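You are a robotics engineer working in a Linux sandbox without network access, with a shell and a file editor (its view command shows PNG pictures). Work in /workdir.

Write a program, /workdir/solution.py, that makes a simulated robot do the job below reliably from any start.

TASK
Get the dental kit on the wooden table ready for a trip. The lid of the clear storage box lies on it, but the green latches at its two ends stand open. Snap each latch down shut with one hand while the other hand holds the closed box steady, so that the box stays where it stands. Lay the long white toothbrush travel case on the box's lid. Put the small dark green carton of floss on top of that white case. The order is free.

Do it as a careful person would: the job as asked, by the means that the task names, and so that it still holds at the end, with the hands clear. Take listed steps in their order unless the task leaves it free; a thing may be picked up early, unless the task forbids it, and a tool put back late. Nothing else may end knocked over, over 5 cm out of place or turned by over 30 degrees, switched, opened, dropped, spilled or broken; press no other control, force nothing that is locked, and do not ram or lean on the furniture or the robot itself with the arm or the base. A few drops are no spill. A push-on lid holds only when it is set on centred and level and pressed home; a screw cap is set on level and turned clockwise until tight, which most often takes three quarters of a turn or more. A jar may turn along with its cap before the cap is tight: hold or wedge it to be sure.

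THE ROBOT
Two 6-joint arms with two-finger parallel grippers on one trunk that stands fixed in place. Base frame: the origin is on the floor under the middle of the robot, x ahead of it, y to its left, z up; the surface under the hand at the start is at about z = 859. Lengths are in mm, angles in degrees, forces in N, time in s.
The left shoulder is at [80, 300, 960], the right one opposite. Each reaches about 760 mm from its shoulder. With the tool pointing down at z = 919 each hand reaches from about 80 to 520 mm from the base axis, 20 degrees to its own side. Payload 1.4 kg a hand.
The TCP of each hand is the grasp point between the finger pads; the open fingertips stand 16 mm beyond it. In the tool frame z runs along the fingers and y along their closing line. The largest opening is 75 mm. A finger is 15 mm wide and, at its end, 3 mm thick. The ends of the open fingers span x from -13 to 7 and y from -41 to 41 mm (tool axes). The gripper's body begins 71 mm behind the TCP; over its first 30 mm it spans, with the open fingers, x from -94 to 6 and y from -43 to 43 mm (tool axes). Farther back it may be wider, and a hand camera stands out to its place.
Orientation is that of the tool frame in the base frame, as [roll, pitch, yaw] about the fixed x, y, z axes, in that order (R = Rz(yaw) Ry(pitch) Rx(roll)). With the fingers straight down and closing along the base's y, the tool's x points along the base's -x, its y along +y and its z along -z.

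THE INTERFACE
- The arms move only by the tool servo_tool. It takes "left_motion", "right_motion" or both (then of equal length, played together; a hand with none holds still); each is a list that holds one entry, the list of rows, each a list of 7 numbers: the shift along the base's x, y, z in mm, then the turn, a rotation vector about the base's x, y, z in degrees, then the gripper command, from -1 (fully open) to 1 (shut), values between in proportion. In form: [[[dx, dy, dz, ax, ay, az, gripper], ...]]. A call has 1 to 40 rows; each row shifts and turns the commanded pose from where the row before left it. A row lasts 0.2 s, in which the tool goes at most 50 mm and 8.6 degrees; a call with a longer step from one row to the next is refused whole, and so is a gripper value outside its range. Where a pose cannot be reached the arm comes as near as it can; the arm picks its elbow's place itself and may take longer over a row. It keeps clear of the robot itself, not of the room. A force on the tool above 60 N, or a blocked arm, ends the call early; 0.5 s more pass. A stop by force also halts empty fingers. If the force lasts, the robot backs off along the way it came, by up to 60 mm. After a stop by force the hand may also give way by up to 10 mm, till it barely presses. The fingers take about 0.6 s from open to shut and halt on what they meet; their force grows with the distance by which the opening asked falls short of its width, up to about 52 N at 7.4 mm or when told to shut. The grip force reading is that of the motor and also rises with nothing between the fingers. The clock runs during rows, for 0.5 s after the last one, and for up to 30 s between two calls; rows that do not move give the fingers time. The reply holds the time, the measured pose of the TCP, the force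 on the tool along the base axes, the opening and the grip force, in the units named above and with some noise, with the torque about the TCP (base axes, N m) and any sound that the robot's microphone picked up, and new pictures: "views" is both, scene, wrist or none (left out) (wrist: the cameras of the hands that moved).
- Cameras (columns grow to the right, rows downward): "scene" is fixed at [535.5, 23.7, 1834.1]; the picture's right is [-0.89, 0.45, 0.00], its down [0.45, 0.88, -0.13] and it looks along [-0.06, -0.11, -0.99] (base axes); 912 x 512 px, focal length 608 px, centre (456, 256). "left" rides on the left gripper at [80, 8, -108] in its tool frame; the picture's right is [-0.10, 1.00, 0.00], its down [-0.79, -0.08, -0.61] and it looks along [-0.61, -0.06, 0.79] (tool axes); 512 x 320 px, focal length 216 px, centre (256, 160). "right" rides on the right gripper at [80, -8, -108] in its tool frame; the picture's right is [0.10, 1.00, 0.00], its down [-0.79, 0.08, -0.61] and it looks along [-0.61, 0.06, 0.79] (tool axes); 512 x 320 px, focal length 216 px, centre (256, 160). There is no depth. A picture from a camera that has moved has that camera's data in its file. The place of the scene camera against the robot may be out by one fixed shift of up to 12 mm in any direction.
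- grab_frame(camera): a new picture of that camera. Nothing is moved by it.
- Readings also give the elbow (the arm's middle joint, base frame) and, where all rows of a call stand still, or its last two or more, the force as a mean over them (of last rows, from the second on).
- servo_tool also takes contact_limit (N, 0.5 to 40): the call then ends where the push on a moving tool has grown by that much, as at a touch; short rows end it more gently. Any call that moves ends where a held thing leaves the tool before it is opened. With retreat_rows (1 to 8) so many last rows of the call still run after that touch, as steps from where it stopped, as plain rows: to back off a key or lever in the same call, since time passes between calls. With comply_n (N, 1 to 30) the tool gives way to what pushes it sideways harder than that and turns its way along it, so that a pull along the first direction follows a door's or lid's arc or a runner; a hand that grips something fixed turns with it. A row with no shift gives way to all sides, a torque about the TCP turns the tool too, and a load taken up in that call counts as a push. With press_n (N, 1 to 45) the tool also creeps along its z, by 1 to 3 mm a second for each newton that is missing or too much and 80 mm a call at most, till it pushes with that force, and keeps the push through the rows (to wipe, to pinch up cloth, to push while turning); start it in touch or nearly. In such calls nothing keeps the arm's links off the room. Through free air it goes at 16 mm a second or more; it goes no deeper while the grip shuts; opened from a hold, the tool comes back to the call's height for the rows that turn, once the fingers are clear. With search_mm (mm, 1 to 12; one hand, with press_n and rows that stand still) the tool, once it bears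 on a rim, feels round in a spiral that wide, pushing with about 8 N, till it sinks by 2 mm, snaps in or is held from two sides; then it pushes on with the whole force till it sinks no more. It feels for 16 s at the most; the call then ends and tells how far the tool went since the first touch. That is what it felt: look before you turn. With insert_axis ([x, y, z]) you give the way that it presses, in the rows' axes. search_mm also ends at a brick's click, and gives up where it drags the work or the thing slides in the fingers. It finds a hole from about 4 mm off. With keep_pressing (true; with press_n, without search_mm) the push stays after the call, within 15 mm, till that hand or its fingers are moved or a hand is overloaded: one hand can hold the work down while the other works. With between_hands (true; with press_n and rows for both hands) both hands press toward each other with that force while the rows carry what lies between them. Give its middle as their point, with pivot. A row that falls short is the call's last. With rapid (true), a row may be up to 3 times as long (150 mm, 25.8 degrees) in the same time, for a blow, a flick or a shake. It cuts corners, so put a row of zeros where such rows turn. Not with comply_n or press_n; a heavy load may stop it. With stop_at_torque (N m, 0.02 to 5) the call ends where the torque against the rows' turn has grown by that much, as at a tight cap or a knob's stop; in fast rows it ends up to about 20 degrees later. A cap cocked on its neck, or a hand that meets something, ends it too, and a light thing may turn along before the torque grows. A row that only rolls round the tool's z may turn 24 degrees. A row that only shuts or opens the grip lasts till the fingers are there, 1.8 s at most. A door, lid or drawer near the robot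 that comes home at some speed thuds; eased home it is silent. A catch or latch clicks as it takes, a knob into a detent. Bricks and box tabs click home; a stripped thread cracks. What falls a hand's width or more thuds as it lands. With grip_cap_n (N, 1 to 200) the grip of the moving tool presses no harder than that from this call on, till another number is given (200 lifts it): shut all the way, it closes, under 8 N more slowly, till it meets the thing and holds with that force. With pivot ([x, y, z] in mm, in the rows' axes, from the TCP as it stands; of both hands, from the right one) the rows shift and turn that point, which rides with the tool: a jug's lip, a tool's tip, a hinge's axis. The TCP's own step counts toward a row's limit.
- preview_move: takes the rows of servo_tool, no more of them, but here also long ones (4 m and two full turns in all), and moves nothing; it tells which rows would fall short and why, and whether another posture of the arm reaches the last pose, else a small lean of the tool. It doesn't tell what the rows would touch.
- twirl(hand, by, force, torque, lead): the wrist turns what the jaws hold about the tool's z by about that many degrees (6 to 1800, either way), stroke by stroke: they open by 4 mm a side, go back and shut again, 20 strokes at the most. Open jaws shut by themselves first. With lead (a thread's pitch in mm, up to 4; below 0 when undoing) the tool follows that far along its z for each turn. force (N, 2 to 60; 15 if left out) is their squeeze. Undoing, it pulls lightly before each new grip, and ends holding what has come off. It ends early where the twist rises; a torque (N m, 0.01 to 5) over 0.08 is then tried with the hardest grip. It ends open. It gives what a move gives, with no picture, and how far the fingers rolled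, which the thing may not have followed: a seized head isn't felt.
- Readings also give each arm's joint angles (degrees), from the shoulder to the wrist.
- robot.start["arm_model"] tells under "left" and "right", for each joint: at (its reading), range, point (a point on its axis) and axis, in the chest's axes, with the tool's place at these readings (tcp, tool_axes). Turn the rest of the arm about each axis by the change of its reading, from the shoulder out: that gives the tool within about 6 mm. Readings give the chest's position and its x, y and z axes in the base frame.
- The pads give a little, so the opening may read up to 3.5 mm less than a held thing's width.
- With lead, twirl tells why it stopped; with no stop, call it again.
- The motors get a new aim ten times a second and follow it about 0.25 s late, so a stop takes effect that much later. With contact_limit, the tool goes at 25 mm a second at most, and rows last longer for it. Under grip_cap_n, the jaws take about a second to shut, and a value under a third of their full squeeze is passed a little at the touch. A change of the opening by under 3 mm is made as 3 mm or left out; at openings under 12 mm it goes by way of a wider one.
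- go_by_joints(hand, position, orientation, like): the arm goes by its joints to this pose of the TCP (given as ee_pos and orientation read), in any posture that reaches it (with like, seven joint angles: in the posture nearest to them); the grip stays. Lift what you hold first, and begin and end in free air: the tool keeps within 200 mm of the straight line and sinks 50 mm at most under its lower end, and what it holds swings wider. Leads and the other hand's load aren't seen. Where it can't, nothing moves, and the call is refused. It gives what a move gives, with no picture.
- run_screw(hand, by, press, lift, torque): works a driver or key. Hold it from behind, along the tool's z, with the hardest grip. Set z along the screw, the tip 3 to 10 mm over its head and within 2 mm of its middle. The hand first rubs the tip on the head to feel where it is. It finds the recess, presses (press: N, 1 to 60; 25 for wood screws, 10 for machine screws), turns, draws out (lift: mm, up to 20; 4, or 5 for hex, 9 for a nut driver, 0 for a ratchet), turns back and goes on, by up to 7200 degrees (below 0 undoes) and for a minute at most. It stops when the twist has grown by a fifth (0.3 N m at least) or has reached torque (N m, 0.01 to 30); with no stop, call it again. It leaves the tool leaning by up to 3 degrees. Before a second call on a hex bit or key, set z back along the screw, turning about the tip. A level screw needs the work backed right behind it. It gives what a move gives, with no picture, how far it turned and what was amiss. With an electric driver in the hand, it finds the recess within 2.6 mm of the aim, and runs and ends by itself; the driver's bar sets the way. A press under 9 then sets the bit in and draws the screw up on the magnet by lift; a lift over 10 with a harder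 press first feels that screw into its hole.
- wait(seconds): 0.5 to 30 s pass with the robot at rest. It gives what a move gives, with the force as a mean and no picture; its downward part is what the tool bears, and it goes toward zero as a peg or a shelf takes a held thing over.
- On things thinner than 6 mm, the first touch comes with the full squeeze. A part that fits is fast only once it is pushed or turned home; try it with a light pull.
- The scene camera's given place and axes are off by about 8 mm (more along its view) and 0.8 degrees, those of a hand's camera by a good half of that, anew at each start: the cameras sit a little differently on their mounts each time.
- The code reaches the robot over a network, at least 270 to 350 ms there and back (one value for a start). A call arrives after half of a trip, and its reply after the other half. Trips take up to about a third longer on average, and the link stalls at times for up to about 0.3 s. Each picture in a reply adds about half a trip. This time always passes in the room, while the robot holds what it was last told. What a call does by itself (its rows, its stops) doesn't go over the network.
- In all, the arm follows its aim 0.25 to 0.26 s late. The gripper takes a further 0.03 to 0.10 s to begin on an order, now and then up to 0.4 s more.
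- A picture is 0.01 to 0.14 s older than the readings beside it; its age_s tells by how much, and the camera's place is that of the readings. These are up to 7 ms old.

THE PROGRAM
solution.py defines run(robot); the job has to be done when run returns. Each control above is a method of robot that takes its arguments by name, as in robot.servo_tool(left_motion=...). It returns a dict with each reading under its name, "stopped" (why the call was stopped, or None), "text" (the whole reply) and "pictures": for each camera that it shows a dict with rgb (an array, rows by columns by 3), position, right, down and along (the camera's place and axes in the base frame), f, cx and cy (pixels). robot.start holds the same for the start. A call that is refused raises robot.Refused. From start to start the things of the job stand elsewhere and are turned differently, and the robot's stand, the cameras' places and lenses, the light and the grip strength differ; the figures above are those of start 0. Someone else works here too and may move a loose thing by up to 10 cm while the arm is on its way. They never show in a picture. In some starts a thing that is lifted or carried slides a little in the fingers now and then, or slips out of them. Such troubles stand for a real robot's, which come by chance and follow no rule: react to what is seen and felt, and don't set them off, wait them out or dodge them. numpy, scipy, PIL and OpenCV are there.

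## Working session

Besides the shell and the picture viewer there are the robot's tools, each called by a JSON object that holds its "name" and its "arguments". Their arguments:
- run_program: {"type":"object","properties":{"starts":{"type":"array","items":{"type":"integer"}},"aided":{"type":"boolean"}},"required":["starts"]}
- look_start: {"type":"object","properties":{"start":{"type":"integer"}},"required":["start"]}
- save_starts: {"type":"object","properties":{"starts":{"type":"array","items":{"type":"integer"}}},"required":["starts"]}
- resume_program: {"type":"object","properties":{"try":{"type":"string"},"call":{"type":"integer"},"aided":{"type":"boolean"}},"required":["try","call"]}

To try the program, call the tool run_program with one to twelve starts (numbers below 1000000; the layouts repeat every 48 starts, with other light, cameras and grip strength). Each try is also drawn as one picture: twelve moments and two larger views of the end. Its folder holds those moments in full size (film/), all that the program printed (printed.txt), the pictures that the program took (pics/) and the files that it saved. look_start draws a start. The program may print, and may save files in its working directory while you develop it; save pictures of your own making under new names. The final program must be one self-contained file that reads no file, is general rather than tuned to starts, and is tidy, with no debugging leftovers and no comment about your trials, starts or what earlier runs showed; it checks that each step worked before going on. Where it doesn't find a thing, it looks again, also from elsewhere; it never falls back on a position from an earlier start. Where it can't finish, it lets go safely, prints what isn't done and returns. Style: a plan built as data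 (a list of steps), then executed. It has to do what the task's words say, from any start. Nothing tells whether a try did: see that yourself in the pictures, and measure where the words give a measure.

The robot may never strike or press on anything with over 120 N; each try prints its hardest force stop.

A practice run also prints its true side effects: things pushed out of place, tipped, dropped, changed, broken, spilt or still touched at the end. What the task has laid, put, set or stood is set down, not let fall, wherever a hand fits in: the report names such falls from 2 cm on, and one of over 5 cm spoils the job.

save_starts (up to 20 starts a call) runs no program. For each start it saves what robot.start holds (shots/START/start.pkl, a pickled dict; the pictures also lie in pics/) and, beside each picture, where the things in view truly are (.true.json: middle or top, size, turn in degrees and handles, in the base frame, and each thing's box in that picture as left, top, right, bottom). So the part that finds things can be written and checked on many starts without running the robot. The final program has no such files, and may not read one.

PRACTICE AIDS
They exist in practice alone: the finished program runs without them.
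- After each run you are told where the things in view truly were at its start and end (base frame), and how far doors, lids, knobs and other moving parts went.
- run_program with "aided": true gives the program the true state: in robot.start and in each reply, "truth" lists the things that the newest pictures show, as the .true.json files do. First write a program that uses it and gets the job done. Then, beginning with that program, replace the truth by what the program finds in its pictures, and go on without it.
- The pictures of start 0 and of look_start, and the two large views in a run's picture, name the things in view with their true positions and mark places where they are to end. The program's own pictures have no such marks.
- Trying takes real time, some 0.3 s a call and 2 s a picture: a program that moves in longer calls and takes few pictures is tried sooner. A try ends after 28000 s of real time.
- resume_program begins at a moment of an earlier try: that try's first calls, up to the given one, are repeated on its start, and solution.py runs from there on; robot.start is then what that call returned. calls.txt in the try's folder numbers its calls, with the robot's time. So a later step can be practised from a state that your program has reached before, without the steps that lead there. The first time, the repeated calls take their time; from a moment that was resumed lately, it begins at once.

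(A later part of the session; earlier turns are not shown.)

{"name": "run_program", "arguments": {"starts": [80,81,82,83,115,117,118,119,120,121,122,123], "aided": true}}

```text
start 80: the program ran to its end; ended at 249 s after 102 calls; force stops 0; side effects: green pack broken; picture: runs/040_start80/film.png
truly, at the start (base frame, mm): clear storage box middle [553.0, 77.0, 900.0], turned 164.0 degrees; clear box front latch middle [597.0, 212.0, 947.0], turned to 90.0 degrees (shut 0.0, open 90.0); clear box back latch middle [518.0, -60.0, 947.0], turned to 90.0 degrees (shut 0.0, open 90.0); toothbrush travel case middle [573.0, -218.0, 881.0], turned -132.0 degrees; clear box lid middle [553.0, 77.0, 941.0], turned 164.0 degrees; mint floss pack middle [508.0, 306.0, 875.0], turned -16.0 degrees; whitening strips box middle [558.0, 148.0, 884.0], turned 164.0 degrees; guest towel middle [608.0, -476.0, 866.0], its own corners [[362.0, -302.0, 866.0], [337.0, -592.0, 868.0], [836.0, -641.0, 866.0], [862.0, -350.0, 867.0]], 100% lying open; floss picks box middle [542.0, 39.0, 884.0], turned 164.0 degrees; throat lozenges pack middle [700.0, 258.0, 887.0], turned 176.0 degrees; toothbrush middle [579.0, 57.0, 908.0], turned 164.0 degrees; battery tester button middle [760.0, -199.0, 885.0], slid to -0.0 (shut 0.0, open 2.0); cotton scarf middle [679.0, 571.0, 865.0], its own corners [[443.0, 842.0, 866.0], [415.0, 346.0, 867.0], [913.0, 305.0, 866.0], [941.0, 801.0, 866.0]], 100% lying open; battery tester middle [778.0, -188.0, 876.0], turned -102.0 degrees; rechargeable battery middle [774.0, 121.0, 876.0], turned -98.0 degrees; rechargeable battery middle [772.0, 90.0, 876.0], turned -94.0 degrees
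truly, at the end (base frame, mm): clear storage box middle [553.0, 76.0, 900.0], turned 164.0 degrees; clear box front latch middle [595.0, 203.0, 928.0], turned to -0.0 degrees (shut 0.0, open 90.0); clear box back latch middle [521.0, -53.0, 928.0], turned to -0.0 degrees (shut 0.0, open 90.0); toothbrush travel case middle [557.0, 68.0, 962.0], turned -29.0 degrees; clear box lid middle [553.0, 76.0, 941.0], turned 164.0 degrees; mint floss pack middle [556.0, 67.0, 988.0], turned -114.0 degrees; guest towel middle [608.0, -476.0, 866.0], its own corners [[362.0, -302.0, 866.0], [337.0, -592.0, 868.0], [836.0, -641.0, 866.0], [862.0, -350.0, 867.0]], 100% lying open; whitening strips box middle [558.0, 148.0, 884.0], turned 164.0 degrees
truly, parts that move: clear box front latch turns from 0 (shut) to 90 (open) degrees: 90 at the start, -0 to 90 on the way, -0 at the end; clear box back latch turns from 0 (shut) to 90 (open) degrees: 90 at the start, -0 to 90 on the way, -0 at the end; battery tester button slides from 0 (shut) to 2 (open) mm: -0 at the start, -0 to -0 on the way, -0 at the end

start 81: the program ran to its end; ended at 273 s after 106 calls; force stops 0; side effects: none; picture: runs/040_start81/film.png
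truly, at the start (base frame, mm): clear storage box middle [527.0, 61.0, 886.0], turned 125.0 degrees; clear box front latch middle [646.0, 138.0, 933.0], turned to 90.0 degrees (shut 0.0, open 90.0); clear box back latch middle [415.0, -25.0, 933.0], turned to 90.0 degrees (shut 0.0, open 90.0); toothbrush travel case middle [636.0, -190.0, 867.0], turned 57.0 degrees; clear box lid middle [527.0, 61.0, 927.0], turned 125.0 degrees; mint floss pack middle [424.0, 244.0, 861.0], turned -111.0 degrees; throat lozenges pack middle [596.0, 250.0, 870.0], turned 178.0 degrees; whitening strips box middle [576.0, 113.0, 870.0], turned 125.0 degrees; floss picks box middle [495.0, 38.0, 870.0], turned 125.0 degrees; toothbrush middle [535.0, 29.0, 894.0], turned 125.0 degrees; guest towel middle [650.0, -491.0, 852.0], its own corners [[397.0, -326.0, 852.0], [383.0, -617.0, 854.0], [884.0, -647.0, 852.0], [899.0, -355.0, 853.0]], 100% lying open; cotton scarf middle [680.0, 558.0, 852.0], its own corners [[434.0, 819.0, 852.0], [426.0, 323.0, 853.0], [925.0, 301.0, 852.0], [933.0, 797.0, 852.0]], 100% lying open; battery tester button middle [791.0, -208.0, 871.0], slid to -0.0 (shut 0.0, open 2.0); battery tester middle [808.0, -196.0, 862.0], turned -100.0 degrees; rechargeable battery middle [792.0, 112.0, 862.0], turned -96.0 degrees
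truly, at the end (base frame, mm): clear storage box middle [528.0, 62.0, 886.0], turned 125.0 degrees; clear box front latch middle [640.0, 135.0, 914.0], turned to -0.0 degrees (shut 0.0, open 90.0); clear box back latch middle [422.0, -19.0, 914.0], turned to -0.0 degrees (shut 0.0, open 90.0); toothbrush travel case middle [514.0, 47.0, 949.0], turned 125.0 degrees; clear box lid middle [528.0, 62.0, 927.0], turned 125.0 degrees; mint floss pack middle [516.0, 46.0, 975.0], turned -150.0 degrees; throat lozenges pack middle [596.0, 250.0, 870.0], turned 178.0 degrees; guest towel middle [650.0, -491.0, 852.0], its own corners [[397.0, -326.0, 852.0], [383.0, -617.0, 854.0], [884.0, -647.0, 852.0], [899.0, -355.0, 853.0]], 100% lying open
truly, parts that move: clear box front latch turns from 0 (shut) to 90 (open) degrees: 90 at the start, -0 to 90 on the way, -0 at the end; clear box back latch turns from 0 (shut) to 90 (open) degrees: 90 at the start, 0 to 90 on the way, -0 at the end; battery tester button slides from 0 (shut) to 2 (open) mm: -0 at the start, -0 to -0 on the way, -0 at the end

start 82: the program ran to its end; ended at 261 s after 108 calls; force stops 0; side effects: none; picture: runs/040_start82/film.png
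truly, at the start (base frame, mm): clear storage box middle [554.0, 22.0, 892.0], turned -176.0 degrees; clear box front latch middle [547.0, 164.0, 939.0], turned to 90.0 degrees (shut 0.0, open 90.0); clear box back latch middle [570.0, -119.0, 939.0], turned to 90.0 degrees (shut 0.0, open 90.0); toothbrush travel case middle [576.0, -184.0, 873.0], turned -74.0 degrees; clear box lid middle [554.0, 22.0, 932.0], turned -176.0 degrees; mint floss pack middle [461.0, 262.0, 866.0], turned 70.0 degrees; throat lozenges pack middle [643.0, 281.0, 877.0], turned -173.0 degrees; whitening strips box middle [533.0, 91.0, 876.0], turned -176.0 degrees; floss picks box middle [557.0, -18.0, 876.0], turned -176.0 degrees; toothbrush middle [584.0, 13.0, 899.0], turned -176.0 degrees; guest towel middle [771.0, -389.0, 857.0], its own corners [[497.0, -265.0, 857.0], [526.0, -555.0, 860.0], [1026.0, -508.0, 857.0], [997.0, -218.0, 858.0]], 100% lying open; cotton scarf middle [643.0, 652.0, 857.0], its own corners [[360.0, 873.0, 857.0], [427.0, 381.0, 859.0], [923.0, 435.0, 857.0], [856.0, 927.0, 858.0]], 100% lying open; rechargeable battery middle [821.0, 228.0, 867.0], turned -87.0 degrees; rechargeable battery middle [825.0, 197.0, 867.0], turned -83.0 degrees
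truly, at the end (base frame, mm): clear storage box middle [554.0, 22.0, 892.0], turned -176.0 degrees; clear box front latch middle [549.0, 155.0, 920.0], turned to -0.0 degrees (shut 0.0, open 90.0); clear box back latch middle [569.0, -110.0, 920.0], turned to -0.0 degrees (shut 0.0, open 90.0); toothbrush travel case middle [547.0, 23.0, 955.0], turned -14.0 degrees; clear box lid middle [554.0, 22.0, 932.0], turned -176.0 degrees; mint floss pack middle [548.0, 26.0, 981.0], turned 69.0 degrees; throat lozenges pack middle [643.0, 281.0, 877.0], turned -173.0 degrees; whitening strips box middle [534.0, 91.0, 876.0], turned -176.0 degrees
truly, parts that move: clear box front latch turns from 0 (shut) to 90 (open) degrees: 90 at the start, -0 to 90 on the way, -0 at the end; clear box back latch turns from 0 (shut) to 90 (open) degrees: 90 at the start, -0 to 90 on the way, -0 at the end; battery tester button slides from 0 (shut) to 2 (open) mm: -0 at the start, -0 to -0 on the way, -0 at the end

start 83: the program ran to its end; ended at 273 s after 109 calls; force stops 0; side effects: none; picture: runs/040_start83/film.png
truly, at the start (base frame, mm): clear storage box middle [483.0, 90.0, 890.0], turned -99.0 degrees; clear box front latch middle [344.0, 118.0, 937.0], turned to 90.0 degrees (shut 0.0, open 90.0); clear box back latch middle [623.0, 72.0, 937.0], turned to 90.0 degrees (shut 0.0, open 90.0); toothbrush travel case middle [497.0, -179.0, 871.0], turned -157.0 degrees; clear box lid middle [483.0, 90.0, 931.0], turned -99.0 degrees; mint floss pack middle [384.0, 228.0, 865.0], turned 87.0 degrees; throat lozenges pack middle [476.0, 276.0, 875.0], turned -178.0 degrees; toothbrush middle [499.0, 118.0, 898.0], turned -99.0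 degrees; whitening strips box middle [411.0, 87.0, 874.0], turned -99.0 degrees; floss picks box middle [522.0, 83.0, 874.0], turned -99.0 degrees; guest towel middle [596.0, -459.0, 856.0], its own corners [[334.0, -311.0, 856.0], [338.0, -603.0, 859.0], [840.0, -600.0, 856.0], [836.0, -308.0, 857.0]], 100% lying open; cotton scarf middle [559.0, 589.0, 856.0], its own corners [[296.0, 834.0, 856.0], [320.0, 338.0, 858.0], [820.0, 349.0, 856.0], [796.0, 845.0, 856.0]], 100% lying open; rechargeable battery middle [700.0, 151.0, 866.0], turned -92.0 degrees; battery tester button middle [719.0, -168.0, 875.0], slid to -0.0 (shut 0.0, open 2.0); rechargeable battery middle [701.0, 120.0, 866.0], turned -88.0 degrees; battery tester middle [736.0, -155.0, 866.0], turned -96.0 degrees
truly, at the end (base frame, mm): clear storage box middle [482.0, 91.0, 890.0], turned -100.0 degrees; clear box front latch middle [352.0, 118.0, 919.0], turned to -0.0 degrees (shut 0.0, open 90.0); clear box back latch middle [614.0, 74.0, 919.0], turned to -0.0 degrees (shut 0.0, open 90.0); toothbrush travel case middle [478.0, 90.0, 953.0], turned -86.0 degrees; clear box lid middle [482.0, 91.0, 931.0], turned -100.0 degrees; mint floss pack middle [479.0, 91.0, 978.0], turned -176.0 degrees; throat lozenges pack middle [476.0, 276.0, 875.0], turned -178.0 degrees; whitening strips box middle [410.0, 88.0, 874.0], turned -100.0 degrees; guest towel middle [596.0, -459.0, 856.0], its own corners [[334.0, -311.0, 856.0], [338.0, -603.0, 859.0], [840.0, -600.0, 856.0], [836.0, -308.0, 857.0]], 100% lying open; cotton scarf middle [559.0, 589.0, 856.0], its own corners [[296.0, 834.0, 856.0], [320.0, 338.0, 858.0], [820.0, 349.0, 856.0], [796.0, 845.0, 856.0]], 100% lying open; toothbrush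 middle [499.0, 119.0, 898.0], turned -100.0 degrees; floss picks box middle [521.0, 84.0, 874.0], turned -100.0 degrees
truly, parts that move: clear box front latch turns from 0 (shut) to 90 (open) degrees: 90 at the start, -0 to 90 on the way, -0 at the end; clear box back latch turns from 0 (shut) to 90 (open) degrees: 90 at the start, -0 to 90 on the way, -0 at the end; battery tester button slides from 0 (shut) to 2 (open) mm: -0 at the start, -0 to -0 on the way, -0 at the end

start 115: the program ran to its end; ended at 561 s after 208 calls; force stops 0; side effects: none; picture: runs/040_start115/film.png
truly, at the start (base frame, mm): clear storage box middle [574.0, 49.0, 896.0], turned -174.0 degrees; clear box front latch middle [564.0, 190.0, 943.0], turned to 90.0 degrees (shut 0.0, open 90.0); clear box back latch middle [594.0, -92.0, 943.0], turned to 90.0 degrees (shut 0.0, open 90.0); toothbrush travel case middle [640.0, -201.0, 877.0], turned -78.0 degrees; clear box lid middle [574.0, 49.0, 937.0], turned -174.0 degrees; mint floss pack middle [486.0, 248.0, 871.0], turned 122.0 degrees; whitening strips box middle [552.0, 117.0, 880.0], turned -174.0 degrees; throat lozenges pack middle [704.0, 252.0, 883.0], turned 178.0 degrees; guest towel middle [649.0, -486.0, 861.0], its own corners [[396.0, -322.0, 862.0], [382.0, -613.0, 864.0], [884.0, -640.0, 862.0], [897.0, -349.0, 862.0]], 100% lying open; toothbrush middle [605.0, 40.0, 903.0], turned -174.0 degrees; floss picks box middle [578.0, 9.0, 880.0], turned -174.0 degrees; cotton scarf middle [676.0, 563.0, 861.0], its own corners [[428.0, 824.0, 862.0], [422.0, 327.0, 863.0], [921.0, 307.0, 862.0], [927.0, 804.0, 862.0]], 100% lying open; battery tester button middle [789.0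, -202.0, 881.0], slid to -0.0 (shut 0.0, open 2.0); battery tester middle [806.0, -190.0, 872.0], turned -100.0 degrees; rechargeable battery middle [789.0, 118.0, 872.0], turned -96.0 degrees; rechargeable battery middle [788.0, 87.0, 872.0], turned -92.0 degrees
truly, at the end (base frame, mm): clear storage box middle [573.0, 49.0, 896.0], turned -174.0 degrees; clear box front latch middle [565.0, 182.0, 924.0], turned to -0.0 degrees (shut 0.0, open 90.0); clear box back latch middle [592.0, -83.0, 924.0], turned to -0.0 degrees (shut 0.0, open 90.0); toothbrush travel case middle [570.0, 51.0, 958.0], turned -30.0 degrees; clear box lid middle [573.0, 49.0, 937.0], turned -174.0 degrees; mint floss pack middle [486.0, 248.0, 871.0], turned 122.0 degrees; guest towel middle [649.0, -486.0, 861.0], its own corners [[396.0, -322.0, 862.0], [382.0, -613.0, 864.0], [884.0, -640.0, 862.0], [897.0, -349.0, 862.0]], 100% lying open; whitening strips box middle [551.0, 117.0, 880.0], turned -174.0 degrees
truly, parts that move: clear box front latch turns from 0 (shut) to 90 (open) degrees: 90 at the start, -0 to 90 on the way, -0 at the end; clear box back latch turns from 0 (shut) to 90 (open) degrees: 90 at the start, -0 to 90 on the way, -0 at the end; battery tester button slides from 0 (shut) to 2 (open) mm: -0 at the start, -0 to -0 on the way, -0 at the end
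Not done: put the floss on the case (the floss is not seen where it was)
Not done: take the hands clear and check the result (the floss is not on the case)

start 117: the program ran to its end; ended at 273 s after 105 calls; force stops 0; side effects: none; picture: runs/040_start117/film.png
truly, at the start (base frame, mm): clear storage box middle [526.0, 34.0, 903.0], turned -116.0 degrees; clear box front latch middle [401.0, 101.0, 950.0], turned to 90.0 degrees (shut 0.0, open 90.0); clear box back latch middle [656.0, -23.0, 950.0], turned to 90.0 degrees (shut 0.0, open 90.0); toothbrush travel case middle [591.0, -206.0, 885.0], turned -45.0 degrees; clear box lid middle [526.0, 34.0, 944.0], turned -116.0 degrees; mint floss pack middle [471.0, 235.0, 878.0], turned 176.0 degrees; whitening strips box middle [457.0, 52.0, 887.0], turned -116.0 degrees; toothbrush middle [550.0, 56.0, 911.0], turned -116.0 degrees; guest towel middle [628.0, -482.0, 869.0], its own corners [[373.0, -321.0, 869.0], [363.0, -613.0, 872.0], [865.0, -634.0, 869.0], [875.0, -342.0, 870.0]], 100% lying open; floss picks box middle [562.0, 17.0, 887.0], turned -116.0 degrees; throat lozenges pack middle [698.0, 256.0, 889.0], turned 179.0 degrees; cotton scarf middle [641.0, 567.0, 869.0], its own corners [[391.0, 825.0, 869.0], [391.0, 328.0, 871.0], [890.0, 315.0, 869.0], [890.0, 811.0, 869.0]], 100% lying open
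truly, at the end (base frame, mm): clear storage box middle [526.0, 33.0, 903.0], turned -116.0 degrees; clear box front latch middle [409.0, 97.0, 931.0], turned to -0.0 degrees (shut 0.0, open 90.0); clear box back latch middle [647.0, -21.0, 931.0], turned to -0.0 degrees (shut 0.0, open 90.0); toothbrush travel case middle [529.0, 36.0, 966.0], turned -100.0 degrees; clear box lid middle [526.0, 33.0, 944.0], turned -116.0 degrees; mint floss pack middle [526.0, 35.0, 993.0], turned 164.0 degrees; guest towel middle [628.0, -482.0, 869.0], its own corners [[373.0, -321.0, 869.0], [363.0, -613.0, 872.0], [865.0, -634.0, 869.0], [875.0, -342.0, 870.0]], 100% lying open; whitening strips box middle [456.0, 51.0, 887.0], turned -116.0 degrees; cotton scarf middle [641.0, 567.0, 869.0], its own corners [[391.0, 825.0, 869.0], [391.0, 328.0, 871.0], [890.0, 315.0, 869.0], [890.0, 811.0, 869.0]], 100% lying open
truly, parts that move: clear box front latch turns from 0 (shut) to 90 (open) degrees: 90 at the start, 0 to 90 on the way, -0 at the end; clear box back latch turns from 0 (shut) to 90 (open) degrees: 90 at the start, -0 to 90 on the way, -0 at the end; battery tester button slides from 0 (shut) to 2 (open) mm: -0 at the start, -0 to -0 on the way, -0 at the end

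start 118: the program ran to its end; ended at 254 s after 102 calls; force stops 0; side effects: none; picture: runs/040_start118/film.png
truly, at the start (base frame, mm): clear storage box middle [477.0, 28.0, 893.0], turned 138.0 degrees; clear box front latch middle [575.0, 131.0, 940.0], turned to 90.0 degrees (shut 0.0, open 90.0); clear box back latch middle [387.0, -81.0, 940.0], turned to 90.0 degrees (shut 0.0, open 90.0); toothbrush travel case middle [563.0, -169.0, 875.0], turned -78.0 degrees; clear box lid middle [477.0, 28.0, 934.0], turned 138.0 degrees; mint floss pack middle [437.0, 220.0, 868.0], turned 65.0 degrees; throat lozenges pack middle [617.0, 236.0, 878.0], turned -178.0 degrees; whitening strips box middle [513.0, 91.0, 877.0], turned 138.0 degrees; floss picks box middle [451.0, -2.0, 877.0], turned 138.0 degrees; toothbrush middle [492.0, -1.0, 901.0], turned 138.0 degrees; guest towel middle [642.0, -502.0, 859.0], its own corners [[379.0, -356.0, 859.0], [385.0, -647.0, 862.0], [887.0, -641.0, 859.0], [881.0, -350.0, 860.0]], 100% lying open; cotton scarf middle [599.0, 546.0, 859.0], its own corners [[335.0, 790.0, 859.0], [362.0, 294.0, 861.0], [861.0, 307.0, 859.0], [835.0, 803.0, 859.0]], 100% lying open; battery tester button middle [764.0, -210.0, 878.0], slid to -0.0 (shut 0.0, open 2.0); battery tester middle [780.0, -197.0, 869.0], turned -96.0 degrees; rechargeable battery middle [742.0, 109.0, 869.0], turned -92.0 degrees; rechargeable battery middle [744.0, 78.0, 869.0], turned -88.0 degrees
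truly, at the end (base frame, mm): clear storage box middle [476.0, 29.0, 893.0], turned 139.0 degrees; clear box front latch middle [568.0, 126.0, 921.0], turned to -0.0 degrees (shut 0.0, open 90.0); clear box back latch middle [392.0, -74.0, 921.0], turned to -0.0 degrees (shut 0.0, open 90.0); toothbrush travel case middle [477.0, 26.0, 956.0], turned -44.0 degrees; clear box lid middle [476.0, 29.0, 934.0], turned 139.0 degrees; mint floss pack middle [479.0, 27.0, 982.0], turned 17.0 degrees; cotton scarf middle [599.0, 546.0, 859.0], its own corners [[335.0, 790.0, 859.0], [362.0, 294.0, 861.0], [861.0, 307.0, 859.0], [835.0, 803.0, 859.0]], 100% lying open; throat lozenges pack middle [617.0, 236.0, 878.0], turned -178.0 degrees; whitening strips box middle [511.0, 92.0, 877.0], turned 139.0 degrees; guest towel middle [642.0, -502.0, 859.0], its own corners [[379.0, -356.0, 859.0], [385.0, -647.0, 862.0], [887.0, -641.0, 859.0], [881.0, -350.0, 860.0]], 100% lying open
truly, parts that move: clear box front latch turns from 0 (shut) to 90 (open) degrees: 90 at the start, -0 to 90 on the way, -0 at the end; clear box back latch turns from 0 (shut) to 90 (open) degrees: 90 at the start, -0 to 90 on the way, -0 at the end; battery tester button slides from 0 (shut) to 2 (open) mm: -0 at the start, -0 to -0 on the way, -0 at the end

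start 119: the program ran to its end; ended at 254 s after 107 calls; force stops 0; side effects: none; picture: runs/040_start119/film.png
truly, at the start (base frame, mm): clear storage box middle [510.0, 90.0, 900.0], turned 172.0 degrees; clear box front latch middle [534.0, 230.0, 947.0], turned to 90.0 degrees (shut 0.0, open 90.0); clear box back latch middle [495.0, -51.0, 947.0], turned to 90.0 degrees (shut 0.0, open 90.0); toothbrush travel case middle [512.0, -199.0, 881.0], turned 73.0 degrees; clear box lid middle [510.0, 90.0, 941.0], turned 172.0 degrees; mint floss pack middle [555.0, 319.0, 874.0], turned -39.0 degrees; whitening strips box middle [505.0, 162.0, 884.0], turned 172.0 degrees; guest towel middle [589.0, -429.0, 866.0], its own corners [[331.0, -274.0, 866.0], [327.0, -565.0, 868.0], [829.0, -576.0, 866.0], [833.0, -284.0, 867.0]], 100% lying open; throat lozenges pack middle [628.0, 310.0, 887.0], turned -180.0 degrees; toothbrush middle [538.0, 74.0, 908.0], turned 172.0 degrees; floss picks box middle [504.0, 51.0, 884.0], turned 172.0 degrees; rechargeable battery middle [709.0, 179.0, 876.0], turned -94.0 degrees; rechargeable battery middle [709.0, 148.0, 876.0], turned -90.0 degrees; rechargeable battery middle [710.0, 117.0, 876.0], turned -86.0 degrees; battery tester button middle [720.0, -141.0, 885.0], slid to -0.0 (shut 0.0, open 2.0); cotton scarf middle [581.0, 621.0, 865.0], its own corners [[325.0, 873.0, 866.0], [335.0, 376.0, 867.0], [834.0, 373.0, 866.0], [824.0, 869.0, 866.0]], 100% lying open
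truly, at the end (base frame, mm): clear storage box middle [511.0, 91.0, 900.0], turned 172.0 degrees; clear box front latch middle [534.0, 222.0, 928.0], turned to -0.0 degrees (shut 0.0, open 90.0); clear box back latch middle [498.0, -42.0, 928.0], turned to -0.0 degrees (shut 0.0, open 90.0); toothbrush travel case middle [510.0, 87.0, 963.0], turned 159.0 degrees; clear box lid middle [511.0, 91.0, 941.0], turned 172.0 degrees; mint floss pack middle [510.0, 84.0, 989.0], turned -73.0 degrees; guest towel middle [589.0, -429.0, 866.0], its own corners [[331.0, -274.0, 866.0], [327.0, -565.0, 868.0], [829.0, -576.0, 866.0], [833.0, -284.0, 867.0]], 100% lying open; whitening strips box middle [506.0, 163.0, 884.0], turned 172.0 degrees; throat lozenges pack middle [628.0, 310.0, 887.0], turned -180.0 degrees; cotton scarf middle [581.0, 621.0, 865.0], its own corners [[325.0, 873.0, 866.0], [335.0, 376.0, 867.0], [834.0, 373.0, 866.0], [824.0, 869.0, 866.0]], 100% lying open
truly, parts that move: clear box front latch turns from 0 (shut) to 90 (open) degrees: 90 at the start, -0 to 90 on the way, -0 at the end; clear box back latch turns from 0 (shut) to 90 (open) degrees: 90 at the start, -0 to 90 on the way, -0 at the end; battery tester button slides from 0 (shut) to 2 (open) mm: -0 at the start, -0 to -0 on the way, -0 at the end

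start 120: the program ran to its end; ended at 291 s after 114 calls; force stops 0; side effects: green pack broken; picture: runs/040_start120/film.png
truly, at the start (base frame, mm): clear storage box middle [515.0, -81.0, 890.0], turned 178.0 degrees; clear box front latch middle [526.0, 60.0, 937.0], turned to 90.0 degrees (shut 0.0, open 90.0); clear box back latch middle [515.0, -223.0, 937.0], turned to 90.0 degrees (shut 0.0, open 90.0); toothbrush travel case middle [579.0, -279.0, 872.0], turned 106.0 degrees; clear box lid middle [515.0, -81.0, 931.0], turned 178.0 degrees; mint floss pack middle [473.0, 134.0, 865.0], turned -150.0 degrees; throat lozenges pack middle [538.0, 152.0, 875.0], turned -174.0 degrees; floss picks box middle [514.0, -121.0, 874.0], turned 178.0 degrees; toothbrush middle [545.0, -94.0, 898.0], turned 178.0 degrees; cotton scarf middle [612.0, 471.0, 856.0], its own corners [[334.0, 699.0, 856.0], [389.0, 206.0, 858.0], [887.0, 248.0, 856.0], [832.0, 741.0, 856.0]], 100% lying open; whitening strips box middle [503.0, -10.0, 874.0], turned 178.0 degrees; guest towel middle [715.0, -573.0, 856.0], its own corners [[444.0, -442.0, 856.0], [466.0, -732.0, 859.0], [967.0, -697.0, 856.0], [945.0, -406.0, 857.0]], 100% lying open; battery tester button middle [819.0, -274.0, 875.0], slid to -0.0 (shut 0.0, open 2.0); battery tester middle [835.0, -260.0, 866.0], turned -92.0 degrees; rechargeable battery middle [795.0, -111.0, 866.0], turned -80.0 degrees
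truly, at the end (base frame, mm): clear storage box middle [516.0, -80.0, 890.0], turned 177.0 degrees; clear box front latch middle [527.0, 53.0, 919.0], turned to -0.0 degrees (shut 0.0, open 90.0); clear box back latch middle [515.0, -213.0, 919.0], turned to -0.0 degrees (shut 0.0, open 90.0); toothbrush travel case middle [512.0, -72.0, 953.0], turned 174.0 degrees; clear box lid middle [516.0, -80.0, 931.0], turned 177.0 degrees; mint floss pack middle [513.0, -60.0, 979.0], turned 140.0 degrees; cotton scarf middle [612.0, 471.0, 856.0], its own corners [[334.0, 699.0, 856.0], [389.0, 206.0, 858.0], [887.0, 248.0, 856.0], [832.0, 741.0, 856.0]], 100% lying open; throat lozenges pack middle [538.0, 152.0, 875.0], turned -174.0 degrees; floss picks box middle [515.0, -120.0, 874.0], turned 177.0 degrees; toothbrush middle [546.0, -93.0, 898.0], turned 177.0 degrees
truly, parts that move: clear box front latch turns from 0 (shut) to 90 (open) degrees: 90 at the start, -0 to 90 on the way, -0 at the end; clear box back latch turns from 0 (shut) to 90 (open) degrees: 90 at the start, -0 to 90 on the way, -0 at the end; battery tester button slides from 0 (shut) to 2 (open) mm: -0 at the start, -0 to -0 on the way, -0 at the end

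start 121: the program ran to its end; ended at 264 s after 106 calls; force stops 0; side effects: none; picture: runs/040_start121/film.png
truly, at the start (base frame, mm): clear storage box middle [596.0, -39.0, 890.0], turned -176.0 degrees; clear box front latch middle [592.0, 102.0, 937.0], turned to 90.0 degrees (shut 0.0, open 90.0); clear box back latch middle [611.0, -180.0, 937.0], turned to 90.0 degrees (shut 0.0, open 90.0); toothbrush travel case middle [551.0, -255.0, 872.0], turned -79.0 degrees; clear box lid middle [596.0, -39.0, 931.0], turned -176.0 degrees; mint floss pack middle [480.0, 143.0, 865.0], turned 75.0 degrees; throat lozenges pack middle [563.0, 172.0, 875.0], turned -179.0 degrees; guest towel middle [626.0, -483.0, 856.0], its own corners [[365.0, -333.0, 856.0], [367.0, -625.0, 859.0], [869.0, -625.0, 856.0], [867.0, -334.0, 857.0]], 100% lying open; floss picks box middle [599.0, -79.0, 874.0], turned -176.0 degrees; whitening strips box middle [577.0, 30.0, 874.0], turned -176.0 degrees; cotton scarf middle [597.0, 566.0, 856.0], its own corners [[336.0, 813.0, 856.0], [356.0, 316.0, 858.0], [855.0, 323.0, 856.0], [835.0, 819.0, 856.0]], 100% lying open; toothbrush middle [627.0, -49.0, 898.0], turned -176.0 degrees; battery tester button middle [751.0, -193.0, 875.0], slid to -0.0 (shut 0.0, open 2.0); rechargeable battery middle [734.0, 126.0, 866.0], turned -93.0 degrees; battery tester middle [768.0, -180.0, 866.0], turned -97.0 degrees; rechargeable battery middle [735.0, 95.0, 866.0], turned -89.0 degrees
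truly, at the end (base frame, mm): clear storage box middle [596.0, -40.0, 890.0], turned -176.0 degrees; clear box front latch middle [592.0, 93.0, 919.0], turned to -0.0 degrees (shut 0.0, open 90.0); clear box back latch middle [611.0, -172.0, 919.0], turned to -0.0 degrees (shut 0.0, open 90.0); toothbrush travel case middle [576.0, -28.0, 953.0], turned -19.0 degrees; clear box lid middle [596.0, -40.0, 931.0], turned -176.0 degrees; mint floss pack middle [586.0, -1.0, 979.0], turned 62.0 degrees; throat lozenges pack middle [563.0, 172.0, 875.0], turned -179.0 degrees; cotton scarf middle [597.0, 566.0, 856.0], its own corners [[336.0, 813.0, 856.0], [356.0, 316.0, 858.0], [855.0, 323.0, 856.0], [835.0, 819.0, 856.0]], 100% lying open; guest towel middle [626.0, -483.0, 856.0], its own corners [[365.0, -333.0, 856.0], [367.0, -625.0, 859.0], [869.0, -625.0, 856.0], [867.0, -334.0, 857.0]], 100% lying open
truly, parts that move: clear box front latch turns from 0 (shut) to 90 (open) degrees: 90 at the start, -0 to 90 on the way, -0 at the end; clear box back latch turns from 0 (shut) to 90 (open) degrees: 90 at the start, -0 to 90 on the way, -0 at the end; battery tester button slides from 0 (shut) to 2 (open) mm: -0 at the start, -0 to -0 on the way, -0 at the end

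start 122: the program ran to its end; ended at 315 s after 125 calls; force stops 0; side effects: none; picture: runs/040_start122/film.png
truly, at the start (base frame, mm): clear storage box middle [546.0, 24.0, 892.0], turned 97.0 degrees; clear box front latch middle [687.0, 36.0, 939.0], turned to 90.0 degrees (shut 0.0, open 90.0); clear box back latch middle [406.0, 2.0, 939.0], turned to 90.0 degrees (shut 0.0, open 90.0); toothbrush travel case middle [459.0, -179.0, 873.0], turned 129.0 degrees; clear box lid middle [546.0, 24.0, 933.0], turned 97.0 degrees; mint floss pack middle [627.0, 249.0, 867.0], turned -115.0 degrees; throat lozenges pack middle [631.0, 168.0, 879.0], turned 176.0 degrees; floss picks box middle [506.0, 19.0, 876.0], turned 97.0 degrees; whitening strips box middle [613.0, 47.0, 876.0], turned 97.0 degrees; toothbrush middle [537.0, -7.0, 900.0], turned 97.0 degrees; guest towel middle [627.0, -493.0, 858.0], its own corners [[383.0, -318.0, 858.0], [355.0, -608.0, 860.0], [855.0, -659.0, 858.0], [882.0, -369.0, 859.0]], 100% lying open; cotton scarf middle [704.0, 553.0, 858.0], its own corners [[469.0, 825.0, 858.0], [439.0, 330.0, 859.0], [937.0, 286.0, 858.0], [967.0, 781.0, 858.0]], 100% lying open; rechargeable battery middle [796.0, 102.0, 868.0], turned -98.0 degrees
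truly, at the end (base frame, mm): clear storage box middle [545.0, 26.0, 892.0], turned 97.0 degrees; clear box front latch middle [677.0, 39.0, 920.0], turned to -0.0 degrees (shut 0.0, open 90.0); clear box back latch middle [413.0, 4.0, 920.0], turned to -0.0 degrees (shut 0.0, open 90.0); toothbrush travel case middle [549.0, 22.0, 955.0], turned 101.0 degrees; clear box lid middle [545.0, 26.0, 933.0], turned 97.0 degrees; mint floss pack middle [544.0, 24.0, 981.0], turned -148.0 degrees; guest towel middle [627.0, -493.0, 858.0], its own corners [[383.0, -318.0, 858.0], [355.0, -608.0, 860.0], [855.0, -659.0, 858.0], [882.0, -369.0, 859.0]], 100% lying open
truly, parts that move: clear box front latch turns from 0 (shut) to 90 (open) degrees: 90 at the start, -0 to 90 on the way, -0 at the end; clear box back latch turns from 0 (shut) to 90 (open) degrees: 90 at the start, -0 to 90 on the way, -0 at the end; battery tester button slides from 0 (shut) to 2 (open) mm: -0 at the start, -0 to -0 on the way, -0 at the end

start 123: the program ran to its end; ended at 311 s after 129 calls; force stops 0; side effects: none; picture: runs/040_start123/film.png
truly, at the start (base frame, mm): clear storage box middle [489.0, -58.0, 885.0], turned 157.0 degrees; clear box front latch middle [548.0, 71.0, 932.0], turned to 90.0 degrees (shut 0.0, open 90.0); clear box back latch middle [438.0, -190.0, 932.0], turned to 90.0 degrees (shut 0.0, open 90.0); toothbrush travel case middle [527.0, -285.0, 867.0], turned 69.0 degrees; clear box lid middle [489.0, -58.0, 926.0], turned 157.0 degrees; mint floss pack middle [415.0, 193.0, 860.0], turned -168.0 degrees; throat lozenges pack middle [546.0, 184.0, 872.0], turned 177.0 degrees; floss picks box middle [473.0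, -94.0, 869.0], turned 157.0 degrees; toothbrush middle [512.0, -80.0, 893.0], turned 157.0 degrees; whitening strips box middle [502.0, 13.0, 869.0], turned 157.0 degrees; cotton scarf middle [674.0, 489.0, 851.0], its own corners [[432.0, 754.0, 851.0], [415.0, 258.0, 853.0], [914.0, 228.0, 851.0], [930.0, 724.0, 851.0]], 100% lying open; guest towel middle [625.0, -560.0, 851.0], its own corners [[376.0, -391.0, 851.0], [356.0, -681.0, 854.0], [857.0, -719.0, 851.0], [876.0, -428.0, 852.0]], 100% lying open; battery tester button middle [771.0, -279.0, 870.0], slid to -0.0 (shut 0.0, open 2.0); battery tester middle [789.0, -268.0, 861.0], turned -101.0 degrees; rechargeable battery middle [770.0, -114.0, 861.0], turned -89.0 degrees; rechargeable battery middle [772.0, -83.0, 861.0], turned -93.0 degrees
truly, at the end (base frame, mm): clear storage box middle [489.0, -57.0, 885.0], turned 157.0 degrees; clear box front latch middle [545.0, 64.0, 914.0], turned to -0.0 degrees (shut 0.0, open 90.0); clear box back latch middle [442.0, -181.0, 914.0], turned to -0.0 degrees (shut 0.0, open 90.0); toothbrush travel case middle [486.0, -54.0, 948.0], turned 150.0 degrees; clear box lid middle [489.0, -57.0, 926.0], turned 157.0 degrees; mint floss pack middle [494.0, -53.0, 975.0], turned -124.0 degrees; throat lozenges pack middle [546.0, 184.0, 872.0], turned 177.0 degrees; floss picks box middle [474.0, -94.0, 869.0], turned 157.0 degrees; guest towel middle [625.0, -560.0, 851.0], its own corners [[376.0, -391.0, 851.0], [356.0, -681.0, 854.0], [857.0, -719.0, 851.0], [876.0, -428.0, 852.0]], 100% lying open; toothbrush middle [512.0, -79.0, 893.0], turned 157.0 degrees
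truly, parts that move: clear box front latch turns from 0 (shut) to 90 (open) degrees: 90 at the start, -0 to 90 on the way, -0 at the end; clear box back latch turns from 0 (shut) to 90 (open) degrees: 90 at the start, -0 to 90 on the way, -0 at the end; battery tester button slides from 0 (shut) to 2 (open) mm: -0 at the start, -0 to -0 on the way, -0 at the end
```

```bash
cd /workdir/runs && for s in 80 120; do echo == $s; ls 040_start$s; grep -n -A40 "put ('floss'" 040_start$s/log.txt | cut -c1-200; done
```

```text
== 80
calls.txt
dbg.pkl
film
film.png
log.txt
pics
printed.txt
solution.py
72:put ('floss', 'case') #80 cpu 28
73-   plan ('left', 'floss', 'case', 0) 19 [-33.7  -0.5  -3.    0.1   0.   -0.3 183.5]
74-   plan ('left', 'floss', 'case', 2) 56 [-32.3   7.6  12.6   1.5   0.    0.8 -22.9]
75-   plan ('left', 'floss', 'case', 3) 19 [-42.2  -0.8  -0.6  -1.4   0.   -1.3 -41.6]
76-   25 observe #83 left [['floss']] [ 0.3  1.  -1.1] lo 91/27/0 fl 91/61/1 fl 93/61/0 
77-   go left #84 err [-0.5 -0.4  0.3] F [-0.3 -0.9  1.9]
78-   26 observe #85 left [['floss']] [ 0.7 -1.6  0.6] fl 96/59/0 fl 96/59/0 
79-   go left #86 err [-1.   0.1 -1.1] F [-5.9 -0.7  0.7]
80-   27 observe #87 left [['floss']] [1.  0.1 1.1] fl 100/49/0 fl 100/49/0 
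81-   #88 None ['heard: crack']
82-   fingers 0 38.0 5.8
83-   width 38.0 #88
84-   go left #89 err [-0.6  0.7 -0.9] F [-8.4  2.4 -1.3]
85-   width 38.5 #89
86-   28 observe #90 scene [['case']]  bo 85/56/1 lo 95/87/0 te 98/76/0 ca 96/94/1 ca 96/95/1 
87-   width 38.5 #91
88-   29 observe #92 left [['floss']] [ 0.6  2.5 -1.7] lo 95/85/1 ca 71/84/4 ca 71/84/4 ca 71/84/4 ca 71/84/4 ca 71/84/4 te 74/66/2 fl 80/59/0 fl 79/59/0 
89-   go left #94 err [-0.1  1.1 -1.3] F [ 9.6 -4.9  2.3]
90-   30 observe #95 left [['floss']] [-0.4 -1.8 -0.3] ca 64/78/2 ca 62/78/2 ca 60/78/1 ca 62/78/2 ca!56/78/0 te 79/68/0 fl 83/59/0 fl 85/59/0 
91-   width 38.5 #95
92-   go left #96 err [-0.5  1.2  2.8] F [ 6.4 -3.2  3.1]
93-   width 38.5 #96
94-release ('left', 'floss', 'case') #96 cpu 34
95-   fingers 60 60.5 0.2
96-   go left #98 err [-2.9 -0.4 -4.3] F [-0.4 -0.3 -2.1]
97-search ('floss', 'case') #98 cpu 34
98-   31 observe #100 scene [{'tester', 'box', 'lozenges', 'floss', 'case'}]  bo 85/69/0 bo 85/70/0 lo 95/88/0 lo 95/87/0 fl!52/69/0 fl!55/69/0 ca 85/91/0 ca 94/91/0 te 98/76/0 te 100/76/0 
99-   32 find #100 scene ['floss']  fl 61/76/0 fl 70/84/1 True
100-withdraw () #100 cpu 36
101-search ('box', 'case', 'floss') #100 cpu 36
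102-   33 observe #101 scene [{'tester', 'box', 'lozenges', 'floss', 'case'}]  bo 86/70/0 bo 88/69/0 lo 95/87/0 lo 95/88/0 fl 70/84/0 fl 73/84/0 ca 94/90/0 ca 92/90/0 te 98/76/0 te 100/76/0 
103-   34 find #102 scene ['box']  False
104-END #102 cpu 36
== 120
calls.txt
dbg.pkl
film
film.png
log.txt
pics
printed.txt
solution.py
76:put ('floss', 'case') #82 cpu 28
77-   plan ('left', 'floss', 'case', 0) 32 [-45.3   3.2   6.6   1.6   0.    3.8 -13. ]
78-   plan ('left', 'floss', 'case', 1) 27 [ -41.5   -6.    -3.7   -1.2    0.     9.2 -129.2]
79-   plan ('left', 'floss', 'case', 2) 86 [ 32.9  -9.5 -10.7  17.8   0.   16.5 -77.1]
80-   plan ('left', 'floss', 'case', 3) 40 [ 32.5   9.6   1.8   5.5   0.   24.2 -65. ]
81-   25 observe #85 left [['floss']] [0.5 0.6 0.3] bo 77/78/0 lo 82/59/3 fl 93/63/0 fl 96/63/0 
82-   go left #87 err [-0.1  0.4 -1.1] F [ 3.3 -2.5  0.1]
83-   26 observe #88 left [['floss']] [ 1.7 -1.4  2.6] bo!43/60/0 bo!38/59/1 bo!57/60/1 bo!45/60/0 bo!45/60/0 lo 62/61/1 lo 62/61/1 lo 65/61/1 lo 63/61/1 lo 62/62/1 fl 84/52/8 fl 89/56/1 
84-   go left #89 err [-0.1 -0.5 -1.5] F [ 0.8  1.  -2.6]
85-   plan ('left', 'floss', 'case', 0) 84 [-46.8  12.3  12.1   1.2   0.    4.3 -21.8]
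86-   plan ('left', 'floss', 'case', 1) 25 [ -40.4   -5.    -2.1    0.7    0.    12.2 -126.4]
87-   plan ('left', 'floss', 'case', 2) 178 [ 31.  -20.4  -9.4 -14.2   0.    1.2 -81.4]
88-   plan ('left', 'floss', 'case', 3) 44 [ 32.6  10.4   0.1   2.8   0.   24.7 -62.4]
89-   27 observe #92 left [['floss']] [-1.4 -1.1 -2.1] bo 70/67/1 bo 70/67/1 bo 70/67/1 bo 70/67/1 bo 70/67/1 lo 84/59/1 fl 98/67/7 fl 98/66/0 
90-   go left #94 err [-0.4  0.8 -1.3] F [ 2.8 -2.7  0.3]
91-   28 observe #95 left [['floss']] [-0.4  1.2 -0.5] bo!55/51/1 bo 61/50/1 bo!54/62/1 bo!43/54/1 bo!39/55/1 lo!56/59/1 lo!56/59/1 lo!56/59/1 lo 71/57/0 lo!56/59/1 fl 88/53/0 fl 93/54/0 
92-   go left #97 err [-0.2 -0.6 -0.8] F [-1.2 -0.7 -3.3]
93-   29 observe #98 left [['floss']] [ 0.3 -0.   0.7] bo!43/57/5 bo 64/41/1 bo!45/56/5 bo!34/58/3 bo!45/56/5 lo 91/62/0 fl 91/63/5 fl 89/64/1 
94-   #99 None ['heard: crack']
95-   fingers 0 26.0 4.2
96-   width 26.0 #99
97-   go left #100 err [-0.1  1.4 -0. ] F [-1.5  1.7 -2.3]
98-   width 26.0 #100
99-   30 observe #101 scene [['case']]  bo 99/76/0 lo 88/92/0 te 91/74/0 ca 96/97/0 ca 98/96/0 
100-   width 26.0 #102
101-   31 observe #103 left [['floss']] [-0.3  0.2 -1.6] ca 87/61/2 te 70/69/1 te 70/69/1 te 70/69/1 te 70/69/1 te 70/69/1 fl 62/58/1 fl 62/57/1 fl 62/58/1 fl 62/57/1 fl 62/58/1 fl 64/58/1 
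102-   go left #106 err [-1.  -1.1 -4.6] F [-4.4  2.4 -0.4]
103-   32 observe #107 left [['floss']] [ 0.2 -1.1 -0.6] ca 59/44/2 ca 61/43/2 ca!57/44/1 ca 61/43/2 ca 61/44/1 te 78/72/1 fl 65/61/0 fl 65/61/0 fl 65/61/0 fl 65/61/0 fl 65/61/0 fl 66/58/0 
104-   width 26.0 #107
105-   go left #108 err [2.5 0.2 3.7] F [ 6.3 -3.6  3.5]
106-   width 25.8 #108
107-release ('left', 'floss', 'case') #108 cpu 41
108-   fingers 48 47.9 0.0
109-   go left #110 err [ 2.8  0.  -4.2] F [ 3.9 -1.6  0.7]
110-search ('floss', 'case') #110 cpu 41
111-   33 observe #112 scene [{'floss', 'lozenges', 'box', 'tester', 'case'}]  bo 98/80/0 bo 98/80/0 lo 88/89/0 lo 91/89/0 fl 71/76/1 fl 73/77/0 ca 94/97/0 ca 98/96/0 te 89/74/0 te 86/74/0 
112-withdraw () #112 cpu 41
113-search ('box', 'case', 'floss') #112 cpu 41
114-   34 observe #113 scene [{'floss', 'lozenges', 'box', 'tester', 'case'}]  bo 98/80/0 bo 98/79/0 lo 88/89/0 lo 91/88/0 fl 66/77/0 fl 73/77/0 ca 94/96/0 ca 98/97/0 te 91/75/0 te 89/74/0 
115-   35 find #114 scene ['box']  bo 98/75/0 bo 98/75/0 True
116-END #114 cpu 43
```

```bash
cd /workdir/runs && grep -n -A60 "put ('floss'" 040_start115/log.txt | cut -c1-200 | head -70
```

```text
83:put ('floss', 'case') #88 cpu 32
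84-   plan ('left', 'floss', 'case', 0) 37 [-36.5  -8.2  -5.6   2.7   0.    0.6  15.7]
85-   plan ('left', 'floss', 'case', 1) 22 [ 33.5   5.1  -4.8   0.    0.   -1.1 154. ]
86-   plan ('left', 'floss', 'case', 2) 88 [ 25.9  12.8   8.2  -9.3   0.  -21.3  51.6]
87-   plan ('left', 'floss', 'case', 3) 19 [-45.   -1.2  -0.9  -0.2   0.    0.3 135.1]
88-   28 observe #91 left [['floss']] [0.4 1.8 0.9] bo 80/86/1 lo 86/78/3 ca!50/66/0 ca!50/66/0 ca!50/66/0 ca!50/66/0 ca!50/66/0 fl!54/65/2 fl!54/65/2 fl!54/65/2 fl!54/65/2 fl!54/65/2 fl 62/64/1 
89-   plan ('left', 'floss', 'case', 0) 40 [-35.9  -9.1  -4.    4.1   0.    5.   22.9]
90-   plan ('left', 'floss', 'case', 1) 37 [ 33.5   5.2 -10.3  -9.2   0.    7.5 160.3]
91-   plan ('left', 'floss', 'case', 2) 57 [ 26.8  10.6  -0.8  -0.1   0.  -12.7  60.2]
92-   plan ('left', 'floss', 'case', 3) 19 [-45.1  -1.1  -0.7   0.1   0.    0.7 135.1]
93-   29 observe #94 left [['floss']] [-0.6 -0.1 -1.2] bo 91/87/0 lo 88/73/2 ca!38/61/0 ca!38/61/0 ca!38/61/0 ca!38/61/0 ca!38/61/0 fl!50/66/0 fl!50/66/0 fl!50/66/0 fl!50/66/0 fl!50/66/0 fl!46/67/0 
94-   30 find #94 left ['floss'] [0. 0. 0.] False
95-TROUBLE the floss is not seen where it was #94
96-make_safe () #94 cpu 42
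97-   go left #96 err [-1.2  0.5  1.3] F [ 2.   0.2 -1.2]
98:put ('floss', 'case') #97 cpu 42
99-search ('floss', 'case') #97 cpu 42
100-   31 observe #98 scene [{'lozenges', 'case', 'floss', 'box', 'tester'}]  bo 80/75/0 bo 82/77/0 lo 81/92/0 lo 81/90/0 fl!36/74/0 fl 80/78/1 ca 93/90/1 ca 93/91/1 te 98/76/0 te 98/76/0 
101-   plan ('left', 'floss', 'case', 0) 31 [-45.2  -3.   -8.5  -0.4   0.   -0.6  -0. ]
102-   plan ('left', 'floss', 'case', 1) 21 [ 33.4   5.4  -4.2  -1.8   0.   -1.6 153.5]
103-   plan ('left', 'floss', 'case', 2) 81 [ 25.1  12.5   9.3   5.8   0.  -17.6  50.4]
104-   plan ('left', 'floss', 'case', 3) 19 [-45.1  -1.1  -0.6  -0.6   0.   -0.2 134.8]
105-   32 observe #101 left [['floss']] [0.4 0.1 0.6] bo 94/89/0 lo 86/80/1 ca!52/64/0 ca!48/64/0 ca!52/64/0 ca!52/64/0 ca!50/64/0 fl!46/65/2 fl!46/65/2 fl!46/65/2 fl!48/65/2 fl!46/65/2 fl 68/64/1 
106-   plan ('left', 'floss', 'case', 0) 40 [-35.9  -8.9  -4.5   2.3   0.  -11.3  19.5]
107-   plan ('left', 'floss', 'case', 1) 39 [  33.     6.5  -10.1   -8.7    0.    25.1 -197.4]
108-   plan ('left', 'floss', 'case', 2) 59 [26.5 10.7 -0.3  7.6  0.  22.8 62. ]
109-   plan ('left', 'floss', 'case', 3) 19 [-45.1  -1.1  -0.6  -0.6   0.   -0.2 134.8]
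110-   33 observe #104 left [['floss']] [-0.2 -0.4 -0.6] bo 87/88/0 lo 88/74/1 ca!40/60/0 ca!40/60/0 ca!40/60/0 ca!40/60/0 ca!40/60/0 fl!52/65/0 fl!52/65/0 fl!52/65/0 fl!52/65/0 fl!52/65/0 fl!48/65/0 
111-   34 find #104 left ['floss'] [0. 0. 0.] False
112-TROUBLE the floss is not seen where it was #104
113-make_safe () #104 cpu 53
114-   go left #106 err [-1.   0.6  1.1] F [-1.  -1.5 -2.2]
115:put ('floss', 'case') #107 cpu 53
116-search ('floss', 'case') #107 cpu 53
117-   35 observe #108 scene [{'lozenges', 'case', 'floss', 'box', 'tester'}]  bo 79/73/0 bo 82/74/0 lo 81/92/0 lo 81/90/0 fl!43/73/0 fl 80/78/1 ca 91/91/1 ca 91/90/1 te 96/76/0 te 98/76/0 
118-   plan ('left', 'floss', 'case', 0) 30 [-45.2  -3.4  -7.5   0.1   0.    1.2   1.9]
119-   plan ('left', 'floss', 'case', 1) 21 [ 33.5   5.   -3.8  -1.4   0.   -5.6 152.5]
120-   plan ('left', 'floss', 'case', 2) 81 [25.  12.6  9.6 16.4  0.  -1.7 51.7]
121-   plan ('left', 'floss', 'case', 3) 19 [-45.1  -1.2  -1.    0.4   0.    0.2 135.2]
122-   36 observe #111 left [['floss']] [0.4 0.2 0.5] bo 81/87/0 lo 86/80/0 ca!50/64/0 ca!50/64/0 ca!50/64/0 ca!50/65/0 ca!50/64/0 fl!45/64/2 fl!45/64/2 fl!45/64/2 fl!45/64/2 fl!45/64/2 fl 66/62/1 
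123-   plan ('left', 'floss', 'case', 0) 38 [-36.1  -8.6  -4.6   0.7   0.   -8.4  18.8]
124-   plan ('left', 'floss', 'case', 1) 35 [ 33.    6.6  -9.7  -8.4   0.    0.7 160. ]
125-   plan ('left', 'floss', 'case', 2) 57 [26.  10.4  0.6  7.   0.  18.5 60. ]
126-   plan ('left', 'floss', 'case', 3) 19 [-45.1  -1.1  -0.8   0.2   0.    0.1 135. ]
127-   37 observe #114 left [['floss']] [-0.1  0.1 -0.5] bo 87/88/0 lo 89/73/0 ca!37/60/0 ca!37/60/0 ca!37/60/0 ca!37/60/0 ca!37/60/0 fl!50/65/0 fl!50/65/0 fl!50/65/0 fl!52/65/0 fl!52/65/0 fl!52/64/0 
128-   38 find #114 left ['floss'] [0. 0. 0.] False
129-TROUBLE the floss is not seen where it was #114
130-make_safe () #114 cpu 63
131-   go left #116 err [-0.9  1.3  3. ] F [-1.5 -1.8 -2.5]
132:put ('floss', 'case') #117 cpu 63
133-search ('floss', 'case') #117 cpu 63
134-   39 observe #118 scene [{'lozenges', 'case', 'floss', 'box', 'tester'}]  bo 79/74/0 bo 82/75/0 lo 86/92/0 lo 81/91/0 fl!39/73/0 fl 80/77/1 ca 91/91/1 ca 91/90/1 te 96/76/0 te 98/76/0 
135-   plan ('left', 'floss', 'case', 0) 30 [-45.1  -3.5  -7.4   1.1   0.   -0.   -1.5]
136-   plan ('left', 'floss', 'case', 1) 21 [ 33.6   5.1  -3.9  -1.3   0.   -3.  152.9]
137-   plan ('left', 'floss', 'case', 2) 80 [29.2 13.3  8.7  8.3  0.   6.8 53.5]
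138-   plan ('left', 'floss', 'case', 3) 19 [-45.1  -1.1  -0.7  -0.3   0.    0.9 134.8]
139-   40 observe #121 left [['floss']] [-0.2  0.1  0.5] bo 78/90/0 lo 86/80/1 ca!50/64/0 ca!50/64/0 ca!50/64/0 ca!50/64/0 ca 59/64/0 fl!48/65/3 fl!46/65/3 fl!48/65/3 fl!48/65/3 fl!48/65/3 fl 68/64/1 
140-   plan ('left', 'floss', 'case', 0) 39 [-36.2  -8.4  -5.1   2.6   0.  -10.4  18.6]
141-   plan ('left', 'floss', 'case', 1) 34 [ 33.2   5.9  -9.6  -1.4   0.    1.9 159.6]
142-   plan ('left', 'floss', 'case', 2) 58 [26.5 10.8  0.9  6.7  0.  23.9 61.1]
143-   plan ('left', 'floss', 'case', 3) 19 [-45.1  -1.2  -0.7   0.3   0.    0.9 135. ]
144-   41 observe #124 left [['floss']] [ 0.2  0.1 -0.7] bo 85/88/0 lo 88/73/0 ca!37/61/0 ca!37/61/0 ca!37/61/0 ca!41/61/0 ca!37/61/0 fl!54/65/0 fl!54/65/0 fl!54/65/0 fl!54/65/0 fl!54/65/0 fl!52/63/0 
145-   42 find #124 left ['floss'] [0. 0. 0.] False
146-TROUBLE the floss is not seen where it was #124
147-make_safe () #124 cpu 74
148-   go left #126 err [-0.  -0.5 -0.4] F [-0.1 -1.2 -1.9]
149-withdraw () #127 cpu 74
150-search ('box', 'case', 'floss') #127 cpu 74
151-   43 observe #128 scene [{'lozenges', 'case', 'floss', 'box', 'tester'}]  bo 79/74/0 bo 86/74/0 lo 86/91/0 lo 81/90/0 fl!41/74/0 fl 80/78/1 ca 91/91/1 ca 91/90/1 te 96/76/0 te 98/76/0 
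152-   44 find #129 scene ['box']  bo 84/83/0 bo 86/77/0 True
```

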